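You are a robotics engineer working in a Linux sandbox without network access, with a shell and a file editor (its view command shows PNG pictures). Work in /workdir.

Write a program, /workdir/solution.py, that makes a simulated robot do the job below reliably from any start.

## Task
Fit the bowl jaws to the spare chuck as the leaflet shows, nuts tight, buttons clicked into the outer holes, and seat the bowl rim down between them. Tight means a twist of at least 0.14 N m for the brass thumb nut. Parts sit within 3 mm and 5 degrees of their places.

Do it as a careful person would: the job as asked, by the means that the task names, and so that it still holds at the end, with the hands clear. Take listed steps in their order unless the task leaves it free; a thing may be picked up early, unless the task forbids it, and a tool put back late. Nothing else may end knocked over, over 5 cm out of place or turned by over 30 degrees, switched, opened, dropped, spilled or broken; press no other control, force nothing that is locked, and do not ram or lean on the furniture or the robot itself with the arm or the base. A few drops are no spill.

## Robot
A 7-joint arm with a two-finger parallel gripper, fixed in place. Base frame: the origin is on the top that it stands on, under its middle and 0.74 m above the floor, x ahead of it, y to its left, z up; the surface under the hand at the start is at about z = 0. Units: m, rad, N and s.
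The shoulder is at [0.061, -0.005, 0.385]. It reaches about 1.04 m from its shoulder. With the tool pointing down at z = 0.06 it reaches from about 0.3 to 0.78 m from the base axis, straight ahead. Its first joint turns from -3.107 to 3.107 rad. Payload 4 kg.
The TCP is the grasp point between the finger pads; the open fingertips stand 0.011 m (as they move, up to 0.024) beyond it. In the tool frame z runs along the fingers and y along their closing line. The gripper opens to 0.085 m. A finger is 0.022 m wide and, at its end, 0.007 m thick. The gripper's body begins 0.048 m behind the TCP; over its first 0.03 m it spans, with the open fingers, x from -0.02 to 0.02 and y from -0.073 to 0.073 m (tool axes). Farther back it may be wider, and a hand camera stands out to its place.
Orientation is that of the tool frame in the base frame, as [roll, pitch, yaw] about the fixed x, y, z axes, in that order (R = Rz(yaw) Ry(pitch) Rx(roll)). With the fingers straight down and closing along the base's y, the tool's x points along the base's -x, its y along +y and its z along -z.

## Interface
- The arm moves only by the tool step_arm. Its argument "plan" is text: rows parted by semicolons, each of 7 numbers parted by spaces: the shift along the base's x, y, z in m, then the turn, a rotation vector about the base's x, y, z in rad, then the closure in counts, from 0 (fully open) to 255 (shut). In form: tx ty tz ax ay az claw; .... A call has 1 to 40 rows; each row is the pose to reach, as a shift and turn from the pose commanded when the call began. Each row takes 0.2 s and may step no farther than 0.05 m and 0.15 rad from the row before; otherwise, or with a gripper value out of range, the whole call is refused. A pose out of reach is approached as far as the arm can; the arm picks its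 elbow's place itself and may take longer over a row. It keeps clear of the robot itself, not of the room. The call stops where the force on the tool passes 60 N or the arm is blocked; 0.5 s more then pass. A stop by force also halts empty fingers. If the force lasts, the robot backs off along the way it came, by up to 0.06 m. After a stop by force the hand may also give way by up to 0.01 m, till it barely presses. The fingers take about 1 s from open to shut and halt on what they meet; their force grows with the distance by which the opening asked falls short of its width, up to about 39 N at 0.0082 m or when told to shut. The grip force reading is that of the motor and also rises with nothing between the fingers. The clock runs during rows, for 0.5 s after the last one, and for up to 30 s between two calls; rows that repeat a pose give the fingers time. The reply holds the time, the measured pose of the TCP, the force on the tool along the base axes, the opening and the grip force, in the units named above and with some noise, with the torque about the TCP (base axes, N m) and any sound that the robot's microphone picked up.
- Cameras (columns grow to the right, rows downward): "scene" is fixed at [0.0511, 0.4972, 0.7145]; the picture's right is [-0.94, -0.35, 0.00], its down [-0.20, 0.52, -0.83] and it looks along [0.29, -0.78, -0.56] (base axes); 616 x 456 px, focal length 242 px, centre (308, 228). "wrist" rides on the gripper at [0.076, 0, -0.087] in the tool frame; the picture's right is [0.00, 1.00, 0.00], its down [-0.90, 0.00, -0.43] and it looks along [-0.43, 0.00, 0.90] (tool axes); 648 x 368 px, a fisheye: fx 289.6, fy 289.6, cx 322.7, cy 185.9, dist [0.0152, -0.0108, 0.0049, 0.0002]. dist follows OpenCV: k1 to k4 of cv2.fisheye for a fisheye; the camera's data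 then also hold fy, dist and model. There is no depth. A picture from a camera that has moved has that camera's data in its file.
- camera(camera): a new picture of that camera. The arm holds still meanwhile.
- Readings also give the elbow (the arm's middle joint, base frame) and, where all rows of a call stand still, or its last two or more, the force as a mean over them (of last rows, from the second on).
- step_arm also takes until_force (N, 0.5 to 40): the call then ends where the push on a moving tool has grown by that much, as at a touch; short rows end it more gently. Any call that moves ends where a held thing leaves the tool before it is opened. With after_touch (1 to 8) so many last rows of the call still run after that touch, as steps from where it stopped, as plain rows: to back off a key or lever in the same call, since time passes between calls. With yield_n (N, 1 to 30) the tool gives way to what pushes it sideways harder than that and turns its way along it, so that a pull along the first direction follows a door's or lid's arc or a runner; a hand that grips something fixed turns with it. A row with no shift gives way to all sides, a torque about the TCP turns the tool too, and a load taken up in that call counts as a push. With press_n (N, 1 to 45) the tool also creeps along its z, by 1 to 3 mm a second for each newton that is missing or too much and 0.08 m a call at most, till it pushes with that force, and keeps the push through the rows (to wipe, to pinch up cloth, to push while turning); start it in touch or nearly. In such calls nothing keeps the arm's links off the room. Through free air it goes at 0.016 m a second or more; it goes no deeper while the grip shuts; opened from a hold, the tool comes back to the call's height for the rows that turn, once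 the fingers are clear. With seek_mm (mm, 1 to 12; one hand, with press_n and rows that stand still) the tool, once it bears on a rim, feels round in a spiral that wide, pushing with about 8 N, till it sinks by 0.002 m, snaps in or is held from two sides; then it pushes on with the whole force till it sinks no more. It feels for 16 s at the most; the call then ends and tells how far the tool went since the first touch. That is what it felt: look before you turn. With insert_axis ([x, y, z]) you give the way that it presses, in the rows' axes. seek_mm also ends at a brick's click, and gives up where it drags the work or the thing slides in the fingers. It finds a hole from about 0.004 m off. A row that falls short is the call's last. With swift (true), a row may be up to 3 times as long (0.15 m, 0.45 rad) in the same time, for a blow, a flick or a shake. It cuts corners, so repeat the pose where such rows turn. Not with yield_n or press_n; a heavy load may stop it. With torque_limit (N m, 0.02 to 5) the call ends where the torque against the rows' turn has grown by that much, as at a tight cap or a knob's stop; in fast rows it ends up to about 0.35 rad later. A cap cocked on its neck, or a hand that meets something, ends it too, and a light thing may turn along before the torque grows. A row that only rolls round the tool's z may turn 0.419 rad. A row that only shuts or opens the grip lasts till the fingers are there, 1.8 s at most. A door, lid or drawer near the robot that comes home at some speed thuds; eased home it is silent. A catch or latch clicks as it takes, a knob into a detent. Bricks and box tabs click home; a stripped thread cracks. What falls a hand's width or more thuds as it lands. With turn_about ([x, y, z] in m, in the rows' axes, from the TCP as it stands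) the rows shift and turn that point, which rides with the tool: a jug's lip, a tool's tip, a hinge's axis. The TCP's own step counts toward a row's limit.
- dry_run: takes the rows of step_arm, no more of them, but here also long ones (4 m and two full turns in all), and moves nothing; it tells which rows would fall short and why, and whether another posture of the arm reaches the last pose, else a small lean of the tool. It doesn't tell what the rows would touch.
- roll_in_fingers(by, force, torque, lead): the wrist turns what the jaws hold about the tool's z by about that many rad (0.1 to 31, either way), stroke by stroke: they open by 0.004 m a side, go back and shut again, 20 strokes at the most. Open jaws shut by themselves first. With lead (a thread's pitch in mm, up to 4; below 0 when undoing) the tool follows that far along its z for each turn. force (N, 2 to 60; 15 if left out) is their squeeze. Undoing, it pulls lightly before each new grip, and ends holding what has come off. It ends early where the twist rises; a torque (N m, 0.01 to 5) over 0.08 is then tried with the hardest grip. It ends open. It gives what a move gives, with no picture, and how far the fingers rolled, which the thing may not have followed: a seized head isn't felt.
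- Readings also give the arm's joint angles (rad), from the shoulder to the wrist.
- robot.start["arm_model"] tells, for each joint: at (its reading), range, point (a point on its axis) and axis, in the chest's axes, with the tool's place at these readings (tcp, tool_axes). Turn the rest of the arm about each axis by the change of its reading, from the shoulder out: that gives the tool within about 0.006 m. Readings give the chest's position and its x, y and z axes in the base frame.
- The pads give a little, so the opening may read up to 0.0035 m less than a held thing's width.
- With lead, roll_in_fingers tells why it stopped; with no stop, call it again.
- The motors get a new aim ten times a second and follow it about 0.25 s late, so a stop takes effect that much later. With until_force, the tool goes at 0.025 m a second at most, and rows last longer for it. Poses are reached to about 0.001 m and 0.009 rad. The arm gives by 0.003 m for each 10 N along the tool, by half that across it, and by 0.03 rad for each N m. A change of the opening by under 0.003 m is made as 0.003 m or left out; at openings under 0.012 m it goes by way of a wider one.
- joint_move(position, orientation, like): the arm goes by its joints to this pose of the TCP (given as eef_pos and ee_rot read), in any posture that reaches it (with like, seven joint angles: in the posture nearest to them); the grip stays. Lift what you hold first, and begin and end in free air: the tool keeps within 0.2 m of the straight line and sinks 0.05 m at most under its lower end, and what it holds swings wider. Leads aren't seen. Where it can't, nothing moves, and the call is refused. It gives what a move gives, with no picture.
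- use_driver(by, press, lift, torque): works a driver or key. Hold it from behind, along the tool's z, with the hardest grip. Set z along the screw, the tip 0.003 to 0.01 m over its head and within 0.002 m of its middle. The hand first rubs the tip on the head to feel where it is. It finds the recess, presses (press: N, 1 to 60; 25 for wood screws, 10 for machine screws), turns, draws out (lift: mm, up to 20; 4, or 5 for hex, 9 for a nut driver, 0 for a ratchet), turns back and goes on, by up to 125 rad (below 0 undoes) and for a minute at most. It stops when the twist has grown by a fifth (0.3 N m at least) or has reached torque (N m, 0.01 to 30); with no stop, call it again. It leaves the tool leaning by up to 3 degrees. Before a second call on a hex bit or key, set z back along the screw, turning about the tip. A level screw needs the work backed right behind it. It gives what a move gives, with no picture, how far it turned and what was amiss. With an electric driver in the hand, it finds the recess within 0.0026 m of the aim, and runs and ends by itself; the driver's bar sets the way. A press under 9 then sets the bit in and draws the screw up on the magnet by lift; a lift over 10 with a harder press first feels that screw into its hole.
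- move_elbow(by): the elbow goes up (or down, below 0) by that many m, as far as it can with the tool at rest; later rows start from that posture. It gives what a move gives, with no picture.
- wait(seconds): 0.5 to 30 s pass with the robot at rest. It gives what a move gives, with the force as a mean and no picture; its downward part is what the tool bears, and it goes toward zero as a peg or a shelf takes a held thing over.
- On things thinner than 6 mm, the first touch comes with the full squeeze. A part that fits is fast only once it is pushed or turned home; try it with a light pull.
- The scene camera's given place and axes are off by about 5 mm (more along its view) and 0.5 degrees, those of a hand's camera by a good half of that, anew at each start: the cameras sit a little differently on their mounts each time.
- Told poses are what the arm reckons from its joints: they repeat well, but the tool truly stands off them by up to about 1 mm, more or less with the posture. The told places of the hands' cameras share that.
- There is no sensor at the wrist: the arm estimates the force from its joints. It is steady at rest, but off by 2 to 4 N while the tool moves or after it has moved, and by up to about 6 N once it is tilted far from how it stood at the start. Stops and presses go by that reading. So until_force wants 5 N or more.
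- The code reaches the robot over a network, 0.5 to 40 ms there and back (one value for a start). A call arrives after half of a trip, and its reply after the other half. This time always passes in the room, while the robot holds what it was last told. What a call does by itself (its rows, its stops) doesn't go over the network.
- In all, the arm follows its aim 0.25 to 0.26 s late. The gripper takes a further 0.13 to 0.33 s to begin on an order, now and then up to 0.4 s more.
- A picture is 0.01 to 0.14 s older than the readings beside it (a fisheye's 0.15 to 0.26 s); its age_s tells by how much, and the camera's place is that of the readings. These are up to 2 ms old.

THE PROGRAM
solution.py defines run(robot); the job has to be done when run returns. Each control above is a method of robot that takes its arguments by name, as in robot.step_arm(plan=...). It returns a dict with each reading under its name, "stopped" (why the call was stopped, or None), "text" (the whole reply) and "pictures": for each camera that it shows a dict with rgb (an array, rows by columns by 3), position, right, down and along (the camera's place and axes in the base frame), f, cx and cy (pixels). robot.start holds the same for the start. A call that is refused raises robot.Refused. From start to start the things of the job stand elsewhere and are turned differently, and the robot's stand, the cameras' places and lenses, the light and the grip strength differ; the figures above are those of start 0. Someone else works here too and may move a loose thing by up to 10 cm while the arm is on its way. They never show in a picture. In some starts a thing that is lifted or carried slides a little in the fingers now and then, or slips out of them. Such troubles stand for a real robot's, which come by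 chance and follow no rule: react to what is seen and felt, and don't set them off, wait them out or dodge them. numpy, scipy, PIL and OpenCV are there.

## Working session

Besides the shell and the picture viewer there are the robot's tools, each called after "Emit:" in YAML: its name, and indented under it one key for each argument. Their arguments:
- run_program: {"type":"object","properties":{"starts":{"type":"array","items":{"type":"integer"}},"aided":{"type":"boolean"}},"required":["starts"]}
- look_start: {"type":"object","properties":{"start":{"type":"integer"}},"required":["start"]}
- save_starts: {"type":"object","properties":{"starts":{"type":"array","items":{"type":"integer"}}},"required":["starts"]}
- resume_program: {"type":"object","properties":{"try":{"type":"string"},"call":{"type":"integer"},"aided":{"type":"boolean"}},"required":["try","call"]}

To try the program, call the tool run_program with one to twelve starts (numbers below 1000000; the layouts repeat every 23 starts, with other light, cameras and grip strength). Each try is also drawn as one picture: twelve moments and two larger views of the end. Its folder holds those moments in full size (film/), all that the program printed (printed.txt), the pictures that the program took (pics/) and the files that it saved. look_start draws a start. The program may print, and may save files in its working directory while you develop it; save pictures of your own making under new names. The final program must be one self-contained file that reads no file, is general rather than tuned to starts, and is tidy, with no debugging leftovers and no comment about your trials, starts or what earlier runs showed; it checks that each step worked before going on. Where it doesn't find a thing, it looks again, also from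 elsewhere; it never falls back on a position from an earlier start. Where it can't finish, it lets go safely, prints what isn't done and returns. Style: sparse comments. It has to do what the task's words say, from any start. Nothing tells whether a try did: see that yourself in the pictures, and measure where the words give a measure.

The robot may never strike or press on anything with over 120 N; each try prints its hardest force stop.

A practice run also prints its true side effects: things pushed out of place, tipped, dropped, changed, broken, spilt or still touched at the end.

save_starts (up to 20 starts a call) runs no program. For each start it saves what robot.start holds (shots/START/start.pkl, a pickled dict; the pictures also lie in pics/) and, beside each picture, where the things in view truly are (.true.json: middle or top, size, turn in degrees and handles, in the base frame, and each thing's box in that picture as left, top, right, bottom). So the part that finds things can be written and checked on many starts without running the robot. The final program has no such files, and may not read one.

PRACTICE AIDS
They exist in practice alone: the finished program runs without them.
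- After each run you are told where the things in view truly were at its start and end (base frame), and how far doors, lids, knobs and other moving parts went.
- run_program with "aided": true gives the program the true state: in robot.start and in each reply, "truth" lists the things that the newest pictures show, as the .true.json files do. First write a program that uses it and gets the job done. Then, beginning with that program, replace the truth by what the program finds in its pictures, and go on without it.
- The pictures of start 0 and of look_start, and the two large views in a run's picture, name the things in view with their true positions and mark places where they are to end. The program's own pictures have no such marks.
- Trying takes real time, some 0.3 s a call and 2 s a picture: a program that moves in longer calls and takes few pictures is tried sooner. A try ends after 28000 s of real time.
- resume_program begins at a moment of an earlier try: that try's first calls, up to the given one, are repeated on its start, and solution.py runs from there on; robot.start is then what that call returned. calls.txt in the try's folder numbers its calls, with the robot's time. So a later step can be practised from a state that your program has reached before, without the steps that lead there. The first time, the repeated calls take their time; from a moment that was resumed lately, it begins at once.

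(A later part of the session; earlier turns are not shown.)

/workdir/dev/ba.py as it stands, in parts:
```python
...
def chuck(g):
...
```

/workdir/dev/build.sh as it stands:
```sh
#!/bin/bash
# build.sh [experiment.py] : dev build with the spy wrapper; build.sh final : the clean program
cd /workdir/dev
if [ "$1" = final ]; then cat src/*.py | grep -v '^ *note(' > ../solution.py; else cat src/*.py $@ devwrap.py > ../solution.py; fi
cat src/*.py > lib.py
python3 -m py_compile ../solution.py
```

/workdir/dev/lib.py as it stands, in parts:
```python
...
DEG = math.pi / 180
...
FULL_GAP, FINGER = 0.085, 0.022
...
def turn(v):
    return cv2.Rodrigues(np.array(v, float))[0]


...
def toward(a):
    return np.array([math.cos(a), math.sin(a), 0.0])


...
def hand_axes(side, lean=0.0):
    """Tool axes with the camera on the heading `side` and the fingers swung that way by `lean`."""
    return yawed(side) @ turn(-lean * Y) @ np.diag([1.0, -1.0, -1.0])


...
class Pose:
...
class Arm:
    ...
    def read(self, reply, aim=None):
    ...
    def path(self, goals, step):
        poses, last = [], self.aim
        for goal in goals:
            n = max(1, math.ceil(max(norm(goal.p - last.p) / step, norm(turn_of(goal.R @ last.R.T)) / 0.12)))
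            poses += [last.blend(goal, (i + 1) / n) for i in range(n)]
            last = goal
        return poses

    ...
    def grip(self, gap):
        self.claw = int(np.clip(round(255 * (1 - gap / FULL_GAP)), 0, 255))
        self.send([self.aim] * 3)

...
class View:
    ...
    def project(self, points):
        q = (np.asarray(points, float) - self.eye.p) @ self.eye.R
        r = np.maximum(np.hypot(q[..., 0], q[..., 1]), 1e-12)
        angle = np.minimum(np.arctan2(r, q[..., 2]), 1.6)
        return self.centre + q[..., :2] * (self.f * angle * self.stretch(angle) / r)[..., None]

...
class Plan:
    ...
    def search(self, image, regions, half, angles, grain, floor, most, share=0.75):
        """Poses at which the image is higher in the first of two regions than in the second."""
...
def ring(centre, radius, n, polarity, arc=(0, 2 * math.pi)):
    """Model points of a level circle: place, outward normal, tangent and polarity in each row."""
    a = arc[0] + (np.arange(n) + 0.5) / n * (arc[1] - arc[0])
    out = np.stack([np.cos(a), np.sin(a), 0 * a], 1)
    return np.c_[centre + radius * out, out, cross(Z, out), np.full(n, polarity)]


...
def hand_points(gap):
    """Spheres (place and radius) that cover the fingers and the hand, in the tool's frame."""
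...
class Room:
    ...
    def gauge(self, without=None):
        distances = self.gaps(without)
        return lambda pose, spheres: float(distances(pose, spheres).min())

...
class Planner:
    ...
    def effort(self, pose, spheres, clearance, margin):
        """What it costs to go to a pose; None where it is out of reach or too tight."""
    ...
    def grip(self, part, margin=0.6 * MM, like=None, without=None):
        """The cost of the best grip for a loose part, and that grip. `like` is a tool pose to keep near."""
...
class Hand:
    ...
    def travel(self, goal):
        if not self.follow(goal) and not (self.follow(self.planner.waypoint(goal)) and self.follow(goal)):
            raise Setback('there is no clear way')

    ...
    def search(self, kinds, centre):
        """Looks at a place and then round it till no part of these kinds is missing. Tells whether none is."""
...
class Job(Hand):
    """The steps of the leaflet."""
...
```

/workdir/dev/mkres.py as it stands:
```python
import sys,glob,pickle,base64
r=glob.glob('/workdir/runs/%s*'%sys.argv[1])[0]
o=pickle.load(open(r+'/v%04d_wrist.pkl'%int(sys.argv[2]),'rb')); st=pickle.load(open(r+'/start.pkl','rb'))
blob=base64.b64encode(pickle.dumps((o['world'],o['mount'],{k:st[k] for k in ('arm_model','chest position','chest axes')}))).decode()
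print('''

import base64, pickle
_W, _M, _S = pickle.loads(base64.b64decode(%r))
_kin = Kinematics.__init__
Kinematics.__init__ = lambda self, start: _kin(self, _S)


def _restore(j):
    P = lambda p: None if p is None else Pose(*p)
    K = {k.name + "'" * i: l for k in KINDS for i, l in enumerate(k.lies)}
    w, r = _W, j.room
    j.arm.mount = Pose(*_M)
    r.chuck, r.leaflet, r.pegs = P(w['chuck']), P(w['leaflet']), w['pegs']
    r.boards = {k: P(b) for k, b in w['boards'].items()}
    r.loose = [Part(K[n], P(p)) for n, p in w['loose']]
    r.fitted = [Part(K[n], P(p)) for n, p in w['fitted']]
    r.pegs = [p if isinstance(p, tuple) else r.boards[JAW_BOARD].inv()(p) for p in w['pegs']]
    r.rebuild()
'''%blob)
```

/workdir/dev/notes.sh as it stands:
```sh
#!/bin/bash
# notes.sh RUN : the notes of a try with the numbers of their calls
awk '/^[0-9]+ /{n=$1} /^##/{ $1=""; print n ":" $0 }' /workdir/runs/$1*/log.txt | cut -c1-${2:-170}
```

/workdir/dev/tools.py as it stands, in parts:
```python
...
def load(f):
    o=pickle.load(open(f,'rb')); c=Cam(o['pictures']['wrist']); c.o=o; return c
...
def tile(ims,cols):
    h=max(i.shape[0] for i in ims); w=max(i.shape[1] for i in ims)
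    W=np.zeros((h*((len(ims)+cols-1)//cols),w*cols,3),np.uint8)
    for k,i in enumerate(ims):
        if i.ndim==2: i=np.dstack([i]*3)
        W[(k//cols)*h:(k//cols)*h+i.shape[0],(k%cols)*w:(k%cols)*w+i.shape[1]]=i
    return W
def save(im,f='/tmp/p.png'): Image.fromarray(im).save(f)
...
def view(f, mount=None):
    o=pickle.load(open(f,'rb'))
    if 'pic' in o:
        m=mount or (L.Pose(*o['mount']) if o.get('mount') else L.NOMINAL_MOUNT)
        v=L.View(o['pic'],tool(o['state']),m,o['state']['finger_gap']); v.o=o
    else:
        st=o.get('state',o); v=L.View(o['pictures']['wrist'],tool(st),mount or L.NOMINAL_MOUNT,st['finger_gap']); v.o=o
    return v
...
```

View /tmp/p.png

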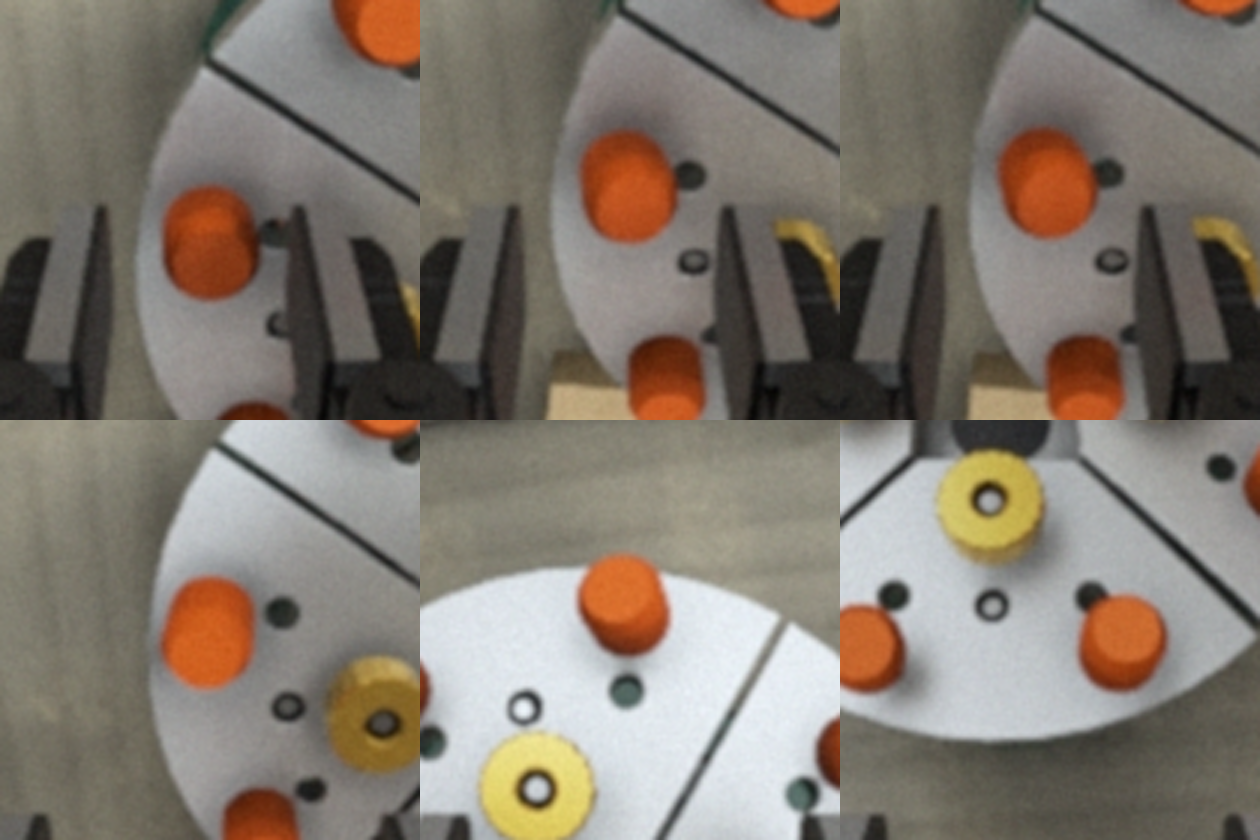

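```bash
cd /workdir/runs; python3 - <<'E'
import glob,re,collections
import numpy as np
seqs=collections.Counter(); first=[]; ex=[]
for f in sorted(glob.glob('02[79]_*/log.txt')+glob.glob('034_*/log.txt')+glob.glob('036_*/log.txt')):
    L=open(f).read().split('\n'); cur=[]; n=0; prevF=None; clickF=[]
    for i,l in enumerate(L):
        m=re.match(r'(\d+) ',l)
        if m: n=int(m.group(1))
        m=re.search(r'contact_force: \[([^\]]*)\]',l)
        if m:
            F=float(m.group(1).split(',')[2])
            if 'snap' in l: clickF.append(prevF)
            prevF=F
        if l.startswith('## pushed'):
            t=l.split(); cur.append(('P',n,int(t[3]),float(t[2]),l[l.index('['):]))
        if l.startswith('## seek'): seek=n
        if l.startswith('## inspect button'):
            v=l[l.index('[')+1:l.index(']')].split(); cur.append(('I',n,float(v[2]),float(l.split()[-1])))
        if l.startswith('## located') and cur:
            key=''.join(('c' if c[2] else 'n') if c[0]=='P' else '' for c in cur)
            seqs[key]+=1
            if key!='c': ex.append((f[:12],key,[(c[1],round(c[2],1),round(c[3],1)) for c in cur]))
            cur=[]
    print(f[:12],' '.join('%.0f'%x for x in clickF))
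print(seqs)
for e in ex: print(e)
E
```

```text
027_start139 11 11 18 17 15 21 14 11
027_start140 15 18 12 14 20 15 15 23
027_start141 15 15 13 14 14 10 12 12
027_start142 24 19 21 13 21 19 18 23
027_start144 14 13 23 22 23 17 13 16
027_start145 15 21 22 17 10 21 15 15
027_start146 11 20 18 18 11 18 23 22
027_start148 24 22 8 22 16 13 22 11
027_start149 
027_start152 14 23 19 22 25 20 15 10
027_start154 8 6 15 12 16 13 17 13
027_start156 16 12 18 16 20 19 15 15
029_start161 16 13 15 11 10 21 7 16
029_start166 22 17 21 12 11 18 16 15
029_start170 19 17 25 25 18 19 19 17
029_start172 
029_start173 
029_start174 13 14 18 13 20 18 12
029_start176 15 14 12 13 24 19 21 20
029_start178 13 17 19 14 15 12 17 18
029_start180 16 23 17 18 23 19 15 26
029_start181 13 15 17 14 18 17 14 18
029_start182 21 21 25 17 24 21 21 22
029_start183 14 12 26 19 23 14 25 16
034_start622 12 19 17 20 21 13 23 12
034_start624 22 21 24 15 17 10 25 20
034_start626 13 17 21 14 20 10 13 23
034_start628 
034_start630 13 27 23 27 13 23 27 22
034_start632 
034_start634 
034_start636 23 12 20 21 14 21 23 23
034_start638 
034_start640 16 12 11 14 22 26 17 18
034_start642 
034_start644 23 14 10 27 17 12 20 15
036_start189 16 18 15 8 14 14 17 21
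Counter({'c': 214, 'nnnnn': 13, 'cn': 11, 'nn': 8, 'nc': 3, 'cnnn': 2, 'nnc': 1})
('029_start170', 'cn', [(435, 3, 1.9), (440, 0.1, 3.0), (455, 0, 2.3), (460, 0.2, 2.1)])
('029_start170', 'cn', [(588, 3, 1.8), (593, -1.2, 3.4), (609, 0, 2.1), (614, -1.3, 2.5)])
('029_start170', 'cn', [(737, 3, 2.1), (742, -0.7, 2.6), (755, 0, 2.2), (760, -0.6, 2.0)])
('029_start174', 'nn', [(540, 0, -0.3), (545, 0.8, 0.6), (570, 0, 2.4), (575, -0.6, 1.2)])
('029_start174', 'nnnnn', [(772, 0, -0.4), (777, -1.0, 3.9), (800, 0, 2.2), (805, -1.2, 5.3), (828, 0, 2.1), (833, -1.6, 6.3), (857, 0, 2.4), (862, -2.2, 6.6), (885, 0, 2.1)])
('029_start174', 'nnnnn', [(933, 0, -0.7), (938, -1.6, 4.3), (961, 0, 2.3), (966, -2.1, 4.6), (990, 0, 2.3), (995, -2.2, 5.7), (1018, 0, 2.2), (1023, -1.6, 8.5), (1047, 0, 2.3)])
('029_start174', 'nnnnn', [(1090, 0, -0.0), (1095, 0.5, 11.8), (1119, 0, 2.2), (1124, -1.7, 9.6), (1147, 0, 2.5), (1152, -1.5, 11.0), (1176, 0, 2.4), (1181, -2.5, 9.7), (1204, 0, 2.4)])
('029_start174', 'nnnnn', [(1247, 0, -0.8), (1252, -2.4, 9.4), (1275, 0, 2.4), (1280, -2.6, 8.2), (1303, 0, 2.1), (1308, -2.1, 13.1), (1331, 0, 2.1), (1336, -2.5, 13.2), (1359, 0, 2.3)])
('029_start174', 'nnnnn', [(1402, 0, -0.5), (1407, -2.4, 8.9), (1431, 0, 2.3), (1436, -3.1, 9.2), (1459, 0, 2.3), (1464, -2.8, 11.2), (1488, 0, 2.2), (1493, -1.9, 13.7), (1515, 0, 2.4)])
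('029_start174', 'nnnnn', [(1559, 0, -0.9), (1564, -3.5, 14.7), (1587, 0, 2.4), (1592, -3.6, 15.6), (1616, 0, 2.3), (1621, -2.9, 15.4), (1645, 0, 2.3), (1650, -2.9, 16.8), (1673, 0, 2.5)])
('029_start174', 'nnnnn', [(1717, 0, -1.0), (1722, -2.2, 12.9), (1746, 0, 2.4), (1751, -2.6, 15.7), (1774, 0, 2.4), (1779, -3.0, 16.6), (1802, 0, 2.5), (1807, -2.1, 18.7), (1830, 0, 2.3)])
('029_start174', 'nnnnn', [(1875, 0, -0.1), (1880, -2.6, 14.7), (1903, 0, 2.2), (1908, -2.3, 14.8), (1932, 0, 2.2), (1937, -3.0, 17.5), (1961, 0, 2.3), (1966, -1.4, 22.0), (1990, 0, 2.2)])
('029_start174', 'nnnnn', [(2034, 0, -0.8), (2039, -1.1, 19.9), (2062, 0, 2.0), (2067, -2.6, 19.7), (2090, 0, 2.2), (2095, -3.5, 20.9), (2119, 0, 2.0), (2124, -3.7, 19.3), (2127, 8.8, 14.7), (2154, 0, 2.2)])
('029_start174', 'nnnnn', [(2240, 0, -0.6), (2245, -2.6, 16.9), (2268, 0, 2.0), (2273, -2.9, 19.7), (2296, 0, 2.0), (2301, -2.6, 18.2), (2324, 0, 2.2), (2329, -3.5, 20.0), (2352, 0, 2.2)])
('029_start174', 'nnnnn', [(2398, 0, -0.7), (2403, -3.3, 13.1), (2427, 0, 2.4), (2432, -3.6, 16.0), (2455, 0, 2.4), (2460, -2.8, 18.6), (2484, 0, 2.2), (2489, -2.5, 20.7), (2512, 0, 2.2)])
('029_start174', 'nnc', [(2609, 0, 3.4), (2614, 2.6, 6.3), (2642, 0, 10.9), (2647, -1.7, 6.0), (2681, 3, 11.2)])
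('029_start174', 'nnnnn', [(2777, 0, -0.6), (2782, -3.2, 14.9), (2805, 0, 2.2), (2810, -4.1, 16.6), (2834, 0, 2.3), (2839, -3.8, 16.1), (2862, 0, 2.2), (2867, -4.2, 17.1), (2890, 0, 2.1)])
('029_start174', 'nnnnn', [(2935, 0, -1.3), (2940, -3.2, 17.2), (2963, 0, 2.3), (2968, -4.9, 16.1), (2992, 0, 2.1), (2997, -4.4, 16.3), (3020, 0, 2.2), (3025, -4.5, 18.9), (3049, 0, 2.1)])
('034_start622', 'nn', [(604, 0, -0.0), (609, -0.3, 1.6), (634, 0, 2.3), (639, -0.0, 0.9)])
('034_start622', 'cn', [(1026, 3, 1.3), (1031, -1.1, 2.6), (1045, 0, 2.2), (1050, -1.0, 1.3)])
('034_start624', 'nn', [(691, 0, -1.1), (696, 0.5, 3.6), (720, 0, 2.6), (725, -0.2, 1.2)])
('034_start624', 'nc', [(952, 0, 7.2), (957, 5.4, 0.6), (975, 3, 2.7), (980, -0.9, 3.3)])
('034_start624', 'cnnn', [(1055, 3, 2.1), (1060, 1.0, 6.1), (1074, 0, 2.6), (1079, 0.7, 4.4), (1093, 0, 2.6), (1098, 0.5, 5.9), (1112, 0, 2.6), (1117, 0.7, 4.4)])
('034_start626', 'nc', [(847, 0, -0.4), (852, 2.1, 6.7), (862, 3, 2.9), (867, -0.6, 2.1)])
('034_start630', 'cn', [(542, 3, 1.8), (547, -0.7, 2.7), (563, 0, 2.6), (568, -0.8, 2.7)])
('034_start630', 'nn', [(650, 0, -0.1), (655, -0.6, 2.2), (681, 0, 2.4), (686, -0.6, 3.1)])
('034_start630', 'nc', [(909, 0, 7.2), (914, 5.1, 0.9), (931, 3, 2.6), (936, -0.7, 1.8)])
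('034_start630', 'cn', [(1058, 3, 0.9), (1063, -0.2, 3.5), (1079, 0, 2.6), (1084, -0.3, 2.9)])
('034_start636', 'nn', [(590, 0, -0.6), (595, 0.2, 0.9), (615, 0, 2.2), (620, 0.2, 1.2)])
('034_start636', 'nn', [(886, 0, -0.2), (891, 0.3, 1.3), (915, 0, 2.4), (920, -1.5, 2.3)])
('034_start640', 'nn', [(582, 0, -1.3), (587, -0.4, 0.3), (606, 0, 2.0), (611, -0.1, 1.3)])
('034_start640', 'nn', [(872, 0, 1.9), (877, -0.8, 4.2), (900, 0, 1.8), (905, -0.3, 0.6)])
('034_start640', 'cn', [(1123, 3, 2.7), (1128, -0.3, 3.6), (1142, 0, 2.0), (1147, 0.0, 1.0)])
('034_start640', 'cnnn', [(1230, 3, 2.2), (1235, -0.1, 4.9), (1248, 0, 1.9), (1253, -0.9, 4.9), (1267, 0, 2.1), (1272, -0.2, 5.9), (1285, 0, 2.0), (1290, -0.6, 5.1)])
('034_start640', 'cn', [(1366, 3, 1.9), (1371, -2.1, 3.6), (1384, 0, 2.3), (1389, -1.5, 2.7)])
('034_start644', 'cn', [(504, 3, 2.1), (509, -1.1, 2.6), (523, 0, 2.6), (528, -0.6, 1.5)])
('034_start644', 'cn', [(562, 3, 1.9), (567, 1.6, 2.2), (580, 0, 2.4), (585, 1.4, 0.3)])
('036_start189', 'cn', [(624, 3, 2.1), (629, -0.2, 2.7), (643, 0, 2.6), (648, -0.5, 3.2)])
```

```bash
cd /workdir/runs; python3 - <<'E'
import glob,re,pickle,os
import numpy as np
for f in sorted(glob.glob('0[123]*/log.txt')):
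    L=open(f).read().split('\n'); n=0; d=os.path.dirname(f)
    for i,l in enumerate(L):
        m=re.match(r'(\d+) (\w+)',l)
        if m: n=int(m.group(1)); name=m.group(2)
        if 'left the tool' in l:
            p=np.array([float(x) for x in re.search(r'eef_pos: \[([^\]]*)\]',l).group(1).split(',')])
            what=next((x for x in L[i:i+6] if 'slipped' in x),'')
            vs=sorted(glob.glob(d+'/v*_wrist.pkl')); vs=[v for v in vs if int(v[-14:-10])<n]
            try:
                c=pickle.load(open(vs[-1],'rb'))['world']['chuck'][0]; r=np.hypot(*(p-c)[:2])
            except Exception as e: r=-1
            print(d,n,name,'r=%.3f z=%.3f'%(r,p[2]),what[21:40])
E
tail -40 /workdir/dev/ex19.py
```

```text
022_start49 75 joint_move r=0.185 z=0.106 late slipped out of
022_start49 239 joint_move r=0.101 z=0.139  nut slipped out of
022_start50 135 step_arm r=0.318 z=0.077 late slipped out of
022_start51 150 step_arm r=0.348 z=0.038 
022_start53 115 joint_move r=0.355 z=0.100 late slipped out of
022_start54 44 joint_move r=0.199 z=0.131 late slipped out of
022_start54 122 step_arm r=0.201 z=0.076 


_offer = Job.offer
_S = dict(rng=None)


def _offer2(self, seat, hover):
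    if _S['rng'] is None:
        rng = _S['rng'] = np.random.default_rng(int(abs(self.room.chuck.p[0]) * 1e6))
        _S['todo'] = {(PLATE, int(rng.integers(0, 2))), (PLATE, int(rng.integers(2, 4))), (NUT, int(rng.integers(0, 4))), (BUTTON, int(rng.integers(0, 8)))}
    rng = _S['rng']
    key = (self.kind, len(self.room.parts(self.kind, True)))
    if key in _S['todo']:
        _S['todo'].remove(key)
        goal = (seat @ self.held.inv()).shifted((hover + 0.022) * Z)
        d = norm((goal.p - self.arm.pose.p)[:2])
        p = self.arm.pose.blend(goal, float(np.clip(1 - rng.uniform(0.0, 0.08) / d, 0, 1)))
        p = Pose(at_height(p.p, 0.15), p.R @ turn(rng.uniform(-0.3, 0.3) * Y))
        self.travel(self.planner.spanned(p))
        note('DROP', self.arm.pose.p)
        self.arm.grip(FULL_GAP)
        self.arm.gap = 0
        self.check_grip()
    return _offer(self, seat, hover)


Job.offer = _offer2
_persist = Job.persist
Job.persist = lambda self, n, step: _persist(self, min(n, 10), step)Traceback (most recent call last):
  File "<stdin>", line 9, in <module>
AttributeError: 'NoneType' object has no attribute 'group'
```

```bash
cd /workdir/runs; python3 - <<'E'
import glob,re,pickle,os
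import numpy as np
for f in sorted(glob.glob('0[123]*/log.txt')):
    L=open(f).read().split('\n'); n=0; d=os.path.dirname(f)
    for i,l in enumerate(L):
        m=re.match(r'(\d+) (\w+)',l)
        if m: n=int(m.group(1)); name=m.group(2)
        m=re.search(r'eef_pos: \[([^\]]*)\]',l)
        if 'left the tool' in l and m:
            p=np.array([float(x) for x in m.group(1).split(',')])
            what=next((x for x in L[i:i+6] if 'slipped' in x),'')
            vs=sorted(glob.glob(d+'/v*_wrist.pkl')); vs=[v for v in vs if int(v[-14:-10])<n]
            try:
                c=pickle.load(open(vs[-1],'rb'))['world']['chuck'][0]; r=np.hypot(*(p-c)[:2])
            except Exception as e: r=-1
            print(d,n,name,'r=%.3f z=%.3f'%(r,p[2]),what[21:31])
E
ls -d 0[23]*/ | cut -c1-3 | uniq -c | tr '\n' ' '
```

```text
022_start49 75 joint_move r=0.185 z=0.106 late slipp
022_start49 239 joint_move r=0.101 z=0.139  nut slipp
022_start50 135 step_arm r=0.318 z=0.077 late slipp
022_start51 150 step_arm r=0.348 z=0.038 
022_start53 115 joint_move r=0.355 z=0.100 late slipp
022_start54 44 joint_move r=0.199 z=0.131 late slipp
022_start54 122 step_arm r=0.201 z=0.076 
022_start55 132 step_arm r=0.418 z=0.050 
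023_start33 97 step_arm r=0.148 z=0.060 nut slippe
024_start74 96 step_arm r=0.207 z=0.051 jaw plate 
025_start109 139 step_arm r=0.403 z=0.046 
025_start109 161 step_arm r=0.410 z=0.044 
025_start109 183 step_arm r=0.408 z=0.032 
025_start109 204 step_arm r=0.429 z=0.036 
025_start109 224 step_arm r=0.438 z=0.036 
025_start97 141 step_arm r=0.354 z=0.048 
025_start97 162 step_arm r=0.364 z=0.054 jaw plate 
025_start97 183 step_arm r=0.358 z=0.055 jaw plate 
025_start97 206 step_arm r=0.355 z=0.054 jaw plate 
026_start117 156 joint_move r=0.330 z=0.084 jaw plate 
026_start119 170 joint_move r=0.123 z=0.136 jaw plate 
026_start119 195 step_arm r=0.047 z=0.134 jaw plate 
026_start119 396 joint_move r=0.203 z=0.117 thumb nut 
026_start119 1732 joint_move r=0.184 z=0.094 button sli
026_start120 293 joint_move r=0.178 z=0.134 jaw plate 
026_start122 422 step_arm r=0.235 z=0.081 thumb nut 
026_start122 600 joint_move r=0.210 z=0.130 thumb nut 
026_start132 120 step_arm r=0.367 z=0.045 jaw plate 
027_start142 40 step_arm r=0.328 z=0.076 jaw plate 
027_start142 59 step_arm r=0.202 z=0.051 jaw plate 
027_start142 79 step_arm r=0.182 z=0.076 jaw plate 
027_start142 327 joint_move r=0.236 z=0.104 thumb nut 
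027_start142 403 joint_move r=0.148 z=0.142 thumb nut 
027_start149 189 step_arm r=0.376 z=0.029 
027_start154 70 joint_move r=0.176 z=0.103 jaw plate 
029_start172 84 joint_move r=0.075 z=0.143 jaw plate 
029_start173 42 joint_move r=0.076 z=0.140 jaw plate 
029_start174 161 joint_move r=0.043 z=0.150 jaw plate 
029_start174 2683 step_arm r=0.066 z=0.141 
029_start178 534 joint_move r=0.067 z=0.160 button sli
029_start180 160 joint_move r=0.279 z=0.109 jaw plate 
029_start180 741 step_arm r=0.241 z=0.126 bowl slipp
029_start182 101 step_arm r=0.337 z=0.078 jaw plate 
029_start182 180 step_arm r=0.177 z=0.083 thumb nut 
029_start182 306 step_arm r=0.290 z=0.058 thumb nut 
034_start626 322 step_arm r=0.231 z=0.058 thumb nut 
034_start628 55 joint_move r=0.108 z=0.130 jaw plate 
034_start632 135 joint_move r=0.256 z=0.109 jaw plate 
034_start632 187 joint_move r=0.261 z=0.088 jaw plate 
034_start632 253 step_arm r=0.143 z=0.058 jaw plate 
034_start632 308 joint_move r=0.184 z=0.105 thumb nut 
034_start632 383 joint_move r=0.223 z=0.111 thumb nut 
034_start632 509 joint_move r=0.125 z=0.140 thumb nut 
      5 020       1 021      12 022       4 023       8 024       2 025      12 026      12 027       1 028      12 029       1 030       1 031       1 032      12 033      12 034      12 035       1 036       1 037       1 038       1 039 
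```

```bash
cd /workdir/dev; cat tools.py | head -60; ./notes.sh 034_start632 | awk -F: '$1>=495 && $1<=560' | cut -c1-120; ls ../runs/034_start632/v05*.pkl | head -8; python3 - <<'E'
import json,glob
f=sorted(glob.glob('/workdir/shots/*/pics/*scene*.true.json'))[0]
for t in json.load(open(f)) if isinstance(json.load(open(f)),list) else json.load(open(f)).get('things',[]):
    if 'chuck' in str(t.get('name')): print(t)
E
```

```text
import sys,pickle,glob,json
sys.path.insert(0,'/workdir/dev')
from base import *
from PIL import Image
def load(f):
    o=pickle.load(open(f,'rb')); c=Cam(o['pictures']['wrist']); c.o=o; return c
def rect(c,ctr,z,half,res,yaw=0):
    n=int(2*half/res); g=(np.arange(n)-n/2+.5)*res
    X,Y=np.meshgrid(g,-g)
    P=np.stack([X,Y,0*X],-1)@rz(yaw).T+[ctr[0],ctr[1],z]
    uv=c.project(P).astype(np.float32)
    return cv2.remap(c.rgb,uv[...,0],uv[...,1],cv2.INTER_CUBIC)
def grid(im,half,res,step=0.01):
    im=im.copy(); n=im.shape[0]
    for k in range(-int(half/step),int(half/step)+1):
        i=int(round(n/2-.5+k*step/res))
        if 0<=i<n:
            col=np.array([255,0,0]) if k==0 else np.array([0,255,255])
            im[i,:]=im[i,:]*.6+col*.4; im[:,i]=im[:,i]*.6+col*.4
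    return im
def tile(ims,cols):
    h=max(i.shape[0] for i in ims); w=max(i.shape[1] for i in ims)
    W=np.zeros((h*((len(ims)+cols-1)//cols),w*cols,3),np.uint8)
    for k,i in enumerate(ims):
        if i.ndim==2: i=np.dstack([i]*3)
        W[(k//cols)*h:(k//cols)*h+i.shape[0],(k%cols)*w:(k%cols)*w+i.shape[1]]=i
    return W
def save(im,f='/tmp/p.png'): Image.fromarray(im).save(f)
import importlib, lib as L
def tool(st): return L.Pose(st['eef_pos'],L.Rotation.from_euler('xyz',st['ee_rot']).as_matrix())
def view(f, mount=None):
    o=pickle.load(open(f,'rb'))
    if 'pic' in o:
        m=mount or (L.Pose(*o['mount']) if o.get('mount') else L.NOMINAL_MOUNT)
        v=L.View(o['pic'],tool(o['state']),m,o['state']['finger_gap']); v.o=o
    else:
        st=o.get('state',o); v=L.View(o['pictures']['wrist'],tool(st),mount or L.NOMINAL_MOUNT,st['finger_gap']); v.o=o
    return v
def draw(v,items,s=1,im=None):
    im=cv2.resize(v.rgb,None,fx=s,fy=s,interpolation=cv2.INTER_CUBIC) if im is None else im
    for shape,pose in items:
        rows=shape(pose.inv()(v.eye.p)); uv=v.project(pose(rows[:,:3]))
        for p,k in zip(uv,v.sees(uv)):
            q=np.round((p+.5)*s-.5).astype(int)
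            if 0<=q[0]<im.shape[1] and 0<=q[1]<im.shape[0]: im[q[1],q[0]]=(255,0,0) if k else (0,0,255)
    return im
np.set_printoptions(precision=4, suppress=True, linewidth=200)

def job_at(v,start):
    class R: pass
    R.start=start; j=L.Job(R); w=v.o['world']; P=lambda p: None if p is None else L.Pose(*p); K={k.name+"'"*i:l for k in L.KINDS for i,l in enumerate(k.lies)}
    j.arm.read(v.o['state']); j.arm.mount=L.Pose(*v.o['mount']); r=j.room
    r.chuck,r.leaflet=P(w['chuck']),P(w['leaflet']); r.boards={k:P(b) for k,b in w['boards'].items()}; r.pegs=[p if isinstance(p,tuple) else r.boards[L.JAW_BOARD].inv()(p) for p in w['pegs']]
    r.loose=[L.Part(K[n],P(p)) for n,p in w['loose']]; r.fitted=[L.Part(K[n],P(p)) for n,p in w['fitted']]; r.rebuild()
    j.held=P(w['held']); j.kind=K.get(w['kind']); j.grip=None if w['grip'] is None else L.GRIPS[j.kind][min(w['grip'],len(L.GRIPS[j.kind])-1)]
    return j
L.note=lambda *a: print(*[x.round(3) if isinstance(x,np.ndarray) else x for x in a])
def at(run,n):
    import glob
    r=glob.glob('/workdir/runs/%s*'%run)[0]; v=view(r+'/v%04d_wrist.pkl'%n)
495: sight 0.92 402 [-0.0762 -0.2203]
495: inspect thumb nut 0.78 92 [0.0194 0.0184 0.2036] 0.0
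502: located thumb nut 0 [ 0.8239 -0.2434 0.032 ]
502: grip 0.0208 15.0 0.5236 True
509: Trying again: the thumb nut slipped out of the fingers.
516: board 0.00 0.20 10 [ 2.5354 -2.4462]
516: board 0.99 0.99 82 [ 0.2742 -0.0918]
516: sight 1.00 283 [-0.0022 0.4897]
516: search [0]
519: board 0.00 0.00 0 [0. 0.]
519: board 1.00 1.00 93 [-0.2353 -0.2379]
519: search [0]
522: board 1.00 1.00 10 [-0.4315 -0.1708]
522: board 1.00 1.00 78 [-0.1349 -0.2569]
522: search [0]
525: board 0.00 0.00 0 [0. 0.]
525: board 0.77 0.77 74 [0.5195 0.0073]
525: search [0]
528: board 1.00 1.00 49 [0.0296 0.2229]
528: board 1.00 1.00 35 [0.2181 0.101 ]
528: sight 0.94 508 [-0.1351 0.0051]
528: search [0]
532: board 0.00 0.00 0 [0. 0.]
532: board 0.82 0.75 110 [-0.3984 0.2243]
532: search [0]
535: board 0.00 0.00 0 [0. 0.]
535: board 0.96 0.93 45 [-0.428 0.0563]
535: search [0]
538: board 0.00 0.00 0 [0. 0.]
538: board 0.98 0.98 91 [-0.2527 -0.2171]
538: search [0]
541: board 0.00 0.00 0 [0. 0.]
541: board 0.86 0.85 97 [-0.0831 0.7233]
541: search [0]
544: board 0.00 0.00 0 [0. 0.]
544: board 0.95 0.97 62 [0.3596 0.0241]
544: search [0]
548: board 1.00 1.00 61 [-0.0697 -0.1617]
548: board 1.00 1.00 61 [ 0.3659 -0.1958]
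548: sight 0.98 520 [ 0.0668 -0.0998]
548: search [0]
551: board 0.00 0.00 0 [0. 0.]
551: board 1.00 1.00 83 [-0.1253 -0.3373]
551: sight 1.00 148 [ 0.0428 -0.0608]
551: search [0]
554: board 1.00 1.00 37 [-0.3561 -0.2891]
554: board 0.81 0.82 57 [-0.1654 -0.5562]
554: sight 1.00 274 [-0.1862 -0.4172]
554: search [0]
557: board 0.69 0.69 13 [ 0.162 -0.0852]
557: board 0.94 0.94 48 [0.4503 0.3197]
557: sight 0.98 274 [0.0892 0.6298]
557: search [0]
560: board 1.00 1.00 56 [ 0.0447 -0.5069]
560: board 0.33 0.64 36 [-0.9918 -1.0437]
560: sight 0.97 409 [-0.192 -0.2729]
560: search [0]
560: Trying again: a thumb nut is not to be found.
../runs/034_start632/v0502_wrist.pkl
../runs/034_start632/v0516_wrist.pkl
../runs/034_start632/v0519_wrist.pkl
../runs/034_start632/v0522_wrist.pkl
../runs/034_start632/v0525_wrist.pkl
../runs/034_start632/v0528_wrist.pkl
../runs/034_start632/v0532_wrist.pkl
../runs/034_start632/v0535_wrist.pkl
{'name': 'spare chuck', 'centre': [0.5, -0.064, 0.051], 'size': [0.14, 0.14, 0.102], 'yaw': 139.0, 'tilt': 0, 'foot_top_z': [0.0, 0.102], 'box': [235, 257, 270, 294]}
```

```bash
cd /workdir/dev; python3 mkres.py 034_start632 516 > ex23.py; cat >> ex23.py <<'E'


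def _do(self):
    arm, room = self.arm, self.room
    _restore(self)
    arm.grip(FULL_GAP)
    clearance, spheres = room.gauge(), hand_points(FULL_GAP)
    for a in range(0, 360, 45):
        point = room.chuck.p + 0.05 * toward(a * DEG) + 0.03 * Z
        best = None
        for look in np.arange(80, 45, -5) * DEG:
            for roll in (0, 1):
                # the camera looks inward, tilted from the vertical by `look`
                R = hand_axes(a * DEG, 0) if roll == 0 else hand_axes(a * DEG + math.pi, 0)
                R = turn(look * toward(a * DEG + math.pi / 2)) @ R @ turn(-0.445 * Y).T.T if False else R
                lean = (look - 0.445) if roll == 0 else (look + 0.445)
                R = hand_axes(a * DEG, -lean) if roll == 0 else hand_axes(a * DEG + math.pi, lean)
                pose = Pose(point - R @ arm.mount(Z * 0.19), R)
                if best is None and self.planner.effort(pose, spheres, clearance, 0.012) is not None:
                    best = pose
                    print(a, look / DEG, roll)
        if best is not None:
            try:
                self.travel(best)
                self.look()
            except Setback as why:
                print(why)


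Job.do = _do
Job.withdraw = lambda self: None
E
./build.sh ex23.py; grep -n "^509 \|^510 \|^511 \|^512 " ../runs/034_start632/log.txt | cut -c1-80; sed -n '509,515p' ../runs/034_start632/calls.txt
```

```text
1101:509 joint_move {'position': [0.5549234576224014, -0.07509113308560181, 0.15
1104:510 wait {'seconds': 0.5}
1106:511 step_arm {'rows': (3, ' 0.00000 0.00000 0.00000 0.00000 0.00000 0.00000
1108:512 step_arm {'rows': (6, ' 0.00000 0.00000 0.04000 0.00000 0.00000 0.00000
509 1418.1 s joint_move
510 1419.1 s wait
511 1421.0 s step_arm
512 1422.7 s step_arm
513 1424.7 s step_arm
514 1426.4 s joint_move
515 1427.4 s wait
```

Emit:
resume_program:
  try: "034_start632"
  call: 512

```text
start 632: the program ran to its end; ended at 1481 s after 31 calls; force stops 0; side effects: none; picture: runs/040_start632/film.png
truly, at the start (base frame, m): spare chuck middle [0.51, -0.046, 0.051], turned 149.0 degrees; jaw plate middle [0.751, -0.285, 0.023], turned 135.0 degrees; jaw plate middle [0.655, -0.189, 0.023], turned 135.0 degrees; jaw plate middle [0.596, -0.407, 0.005], turned -39.0 degrees; jaw plate middle [0.584, -0.26, 0.023], turned 135.0 degrees; turned bowl middle [0.304, 0.055, 0.046], turned 136.0 degrees; rubber button middle [0.469, 0.117, 0.022], turned 136.0 degrees; rubber button middle [0.433, 0.152, 0.022], turned 136.0 degrees; rubber button middle [0.397, 0.187, 0.022], turned 136.0 degrees; rubber button middle [0.361, 0.222, 0.022], turned 136.0 degrees; brass thumb nut middle [0.739, -0.159, 0.025], turned 135.0 degrees; rubber button middle [0.434, 0.082, 0.022], turned 136.0 degrees; rubber button middle [0.398, 0.116, 0.022], turned 136.0 degrees; brass thumb nut middle [0.697, -0.117, 0.025], turned 135.0 degrees; rubber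 button middle [0.362, 0.151, 0.022], turned 136.0 degrees; rubber button middle [0.326, 0.186, 0.022], turned 136.0 degrees
truly, at the end (base frame, m): spare chuck middle [0.51, -0.046, 0.051], turned 148.0 degrees; jaw plate middle [0.551, -0.071, 0.085], turned -122.0 degrees; jaw plate middle [0.47, -0.022, 0.085], turned -122.0 degrees; jaw plate middle [0.536, -0.006, 0.085], turned -32.0 degrees; jaw plate middle [0.486, -0.087, 0.085], turned 149.0 degrees; turned bowl middle [0.304, 0.055, 0.046], turned 136.0 degrees; brass thumb nut middle [0.512, -0.102, 0.021], turned -54.0 degrees; rubber button middle [0.469, 0.117, 0.022], turned 136.0 degrees; rubber button middle [0.433, 0.152, 0.022], turned 136.0 degrees; brass thumb nut middle [0.493, -0.075, 0.097], turned 128.0 degrees; rubber button middle [0.397, 0.187, 0.022], turned 136.0 degrees; rubber button middle [0.361, 0.222, 0.022], turned 136.0 degrees; brass thumb nut middle [0.482, -0.029, 0.097], turned 166.0 degrees; rubber button middle [0.434, 0.082, 0.022], turned 136.0 degrees; rubber button middle [0.398, 0.116, 0.022], turned 136.0 degrees; brass thumb nut middle [0.528, -0.018, 0.097], turned -133.0 degrees
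[1] 0 55.0 0
[4] 45 70.0 0
[9] 90 80.0 0
[12] 135 75.0 0
[17] 225 65.0 0
[23] 270 80.0 0
[28] 315 65.0 0
[31] The jaws are fitted and the bowl is seated.
```

```bash
cd /workdir/dev; python3 - <<'E'
import sys; sys.path.insert(0,'.')
from tools import *
import glob
ims=[]
for f in sorted(glob.glob('/workdir/runs/040_*/v*_wrist.pkl'))[:8]:
    v=view(f); c=L.Pose(*v.o['world']['chuck'])
    u=v.project(c.p+[0,0,0.045]).round().astype(int)
    im=cv2.resize(v.rgb,None,fx=2,fy=2,interpolation=cv2.INTER_CUBIC)
    im=np.pad(im,((300,300),(300,300),(0,0)))
    ims.append(im[2*u[1]+300-190:2*u[1]+300+190,2*u[0]+300-230:2*u[0]+300+230])
    print(f[-15:],(v.eye.p-c.p).round(3))
save(tile(ims,3))
E
```

```text
v0004_wrist.pkl [0.205 0.001 0.139]
v0009_wrist.pkl [0.161 0.162 0.095]
v0012_wrist.pkl [-0.001  0.237  0.063]
v0017_wrist.pkl [-0.166  0.164  0.08 ]
v0023_wrist.pkl [-0.156 -0.159  0.11 ]
v0028_wrist.pkl [ 0.001 -0.237  0.063]
v0031_wrist.pkl [ 0.158 -0.156  0.11 ]
```

View /tmp/p.png

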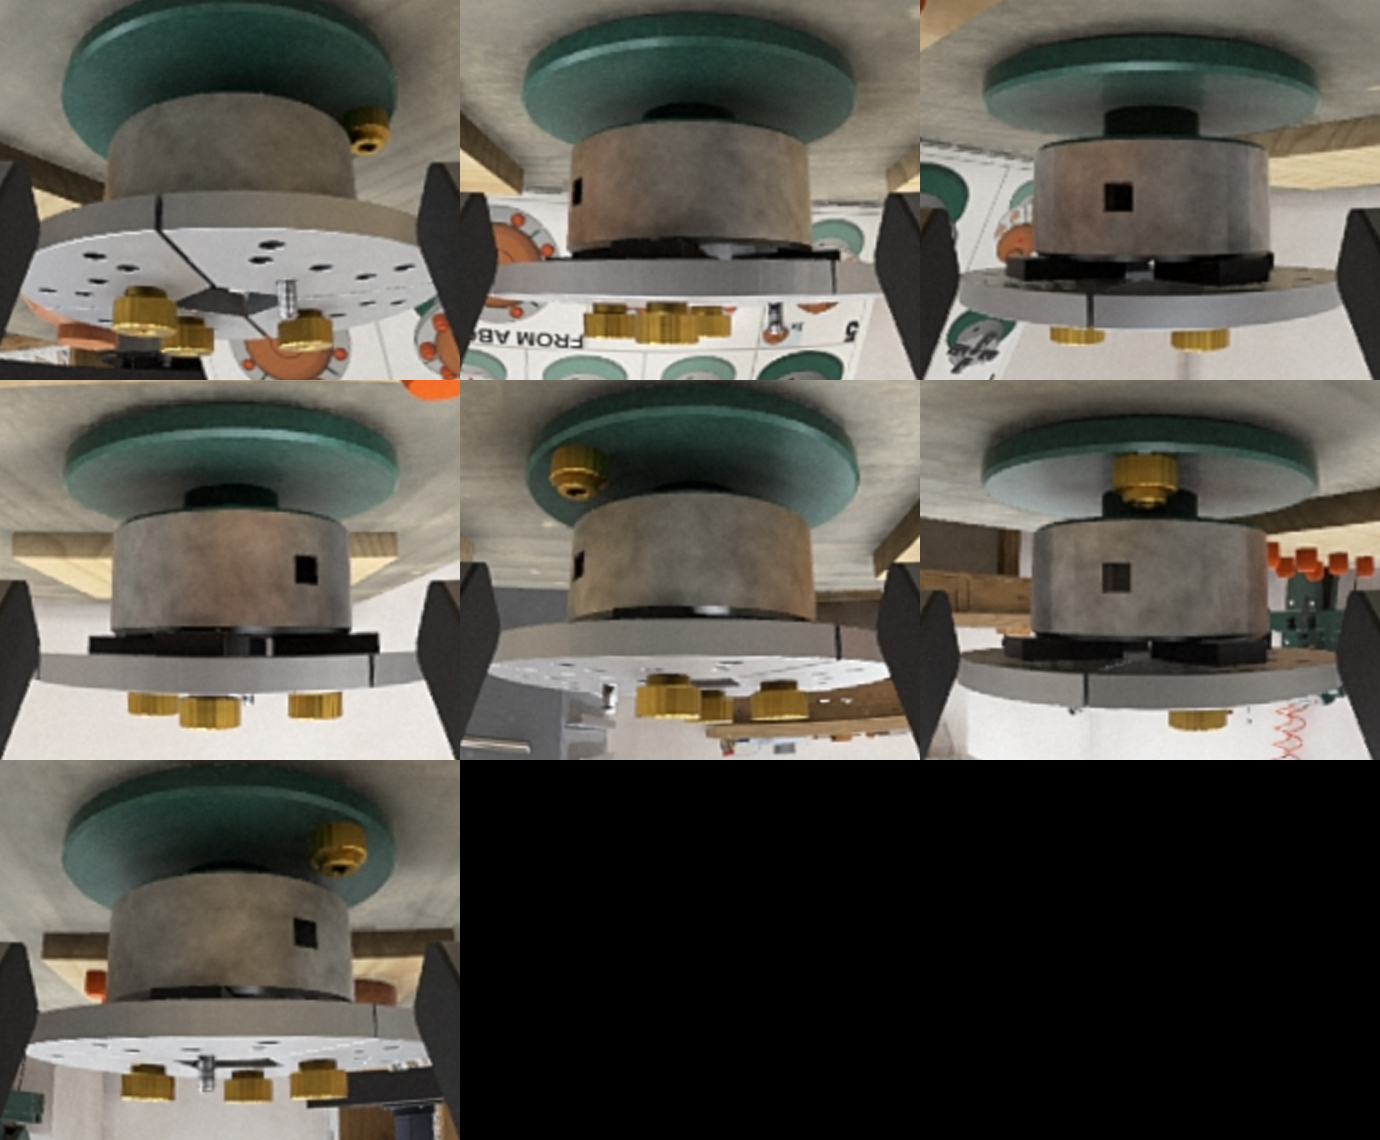

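```bash
cd /workdir/dev; python3 - <<'E'
import sys; sys.path.insert(0,'.')
from tools import *
import glob
ims=[]
for n in (12,28):
    v=view(glob.glob('/workdir/runs/040_*/v%04d_wrist.pkl'%n)[0]); c=L.Pose(*v.o['world']['chuck'])
    s=4
    im=cv2.resize(v.rgb,None,fx=s,fy=s,interpolation=cv2.INTER_CUBIC)
    for r,z,col in ((0.07,0,(255,0,0)),(0.07,0.011,(255,0,0)),(0.067,0.014,(255,255,0)),(0.022,0.014,(0,255,255)),(0.05,0.030,(255,0,255)),(0.05,0.0723,(255,0,255))):
        for p in v.project(c.p+L.ring(z*L.Z,r,90,0)[:,:3]):
            q=np.round((p+.5)*s-.5).astype(int); im[q[1]:q[1]+2,q[0]:q[0]+2]=col
    u=(v.project(c.p+[0,0,0.04])*s).round().astype(int)
    ims.append(im[u[1]-300:u[1]+300,u[0]-380:u[0]+380])
save(tile(ims,2))
E
```

```text
(no output)
```

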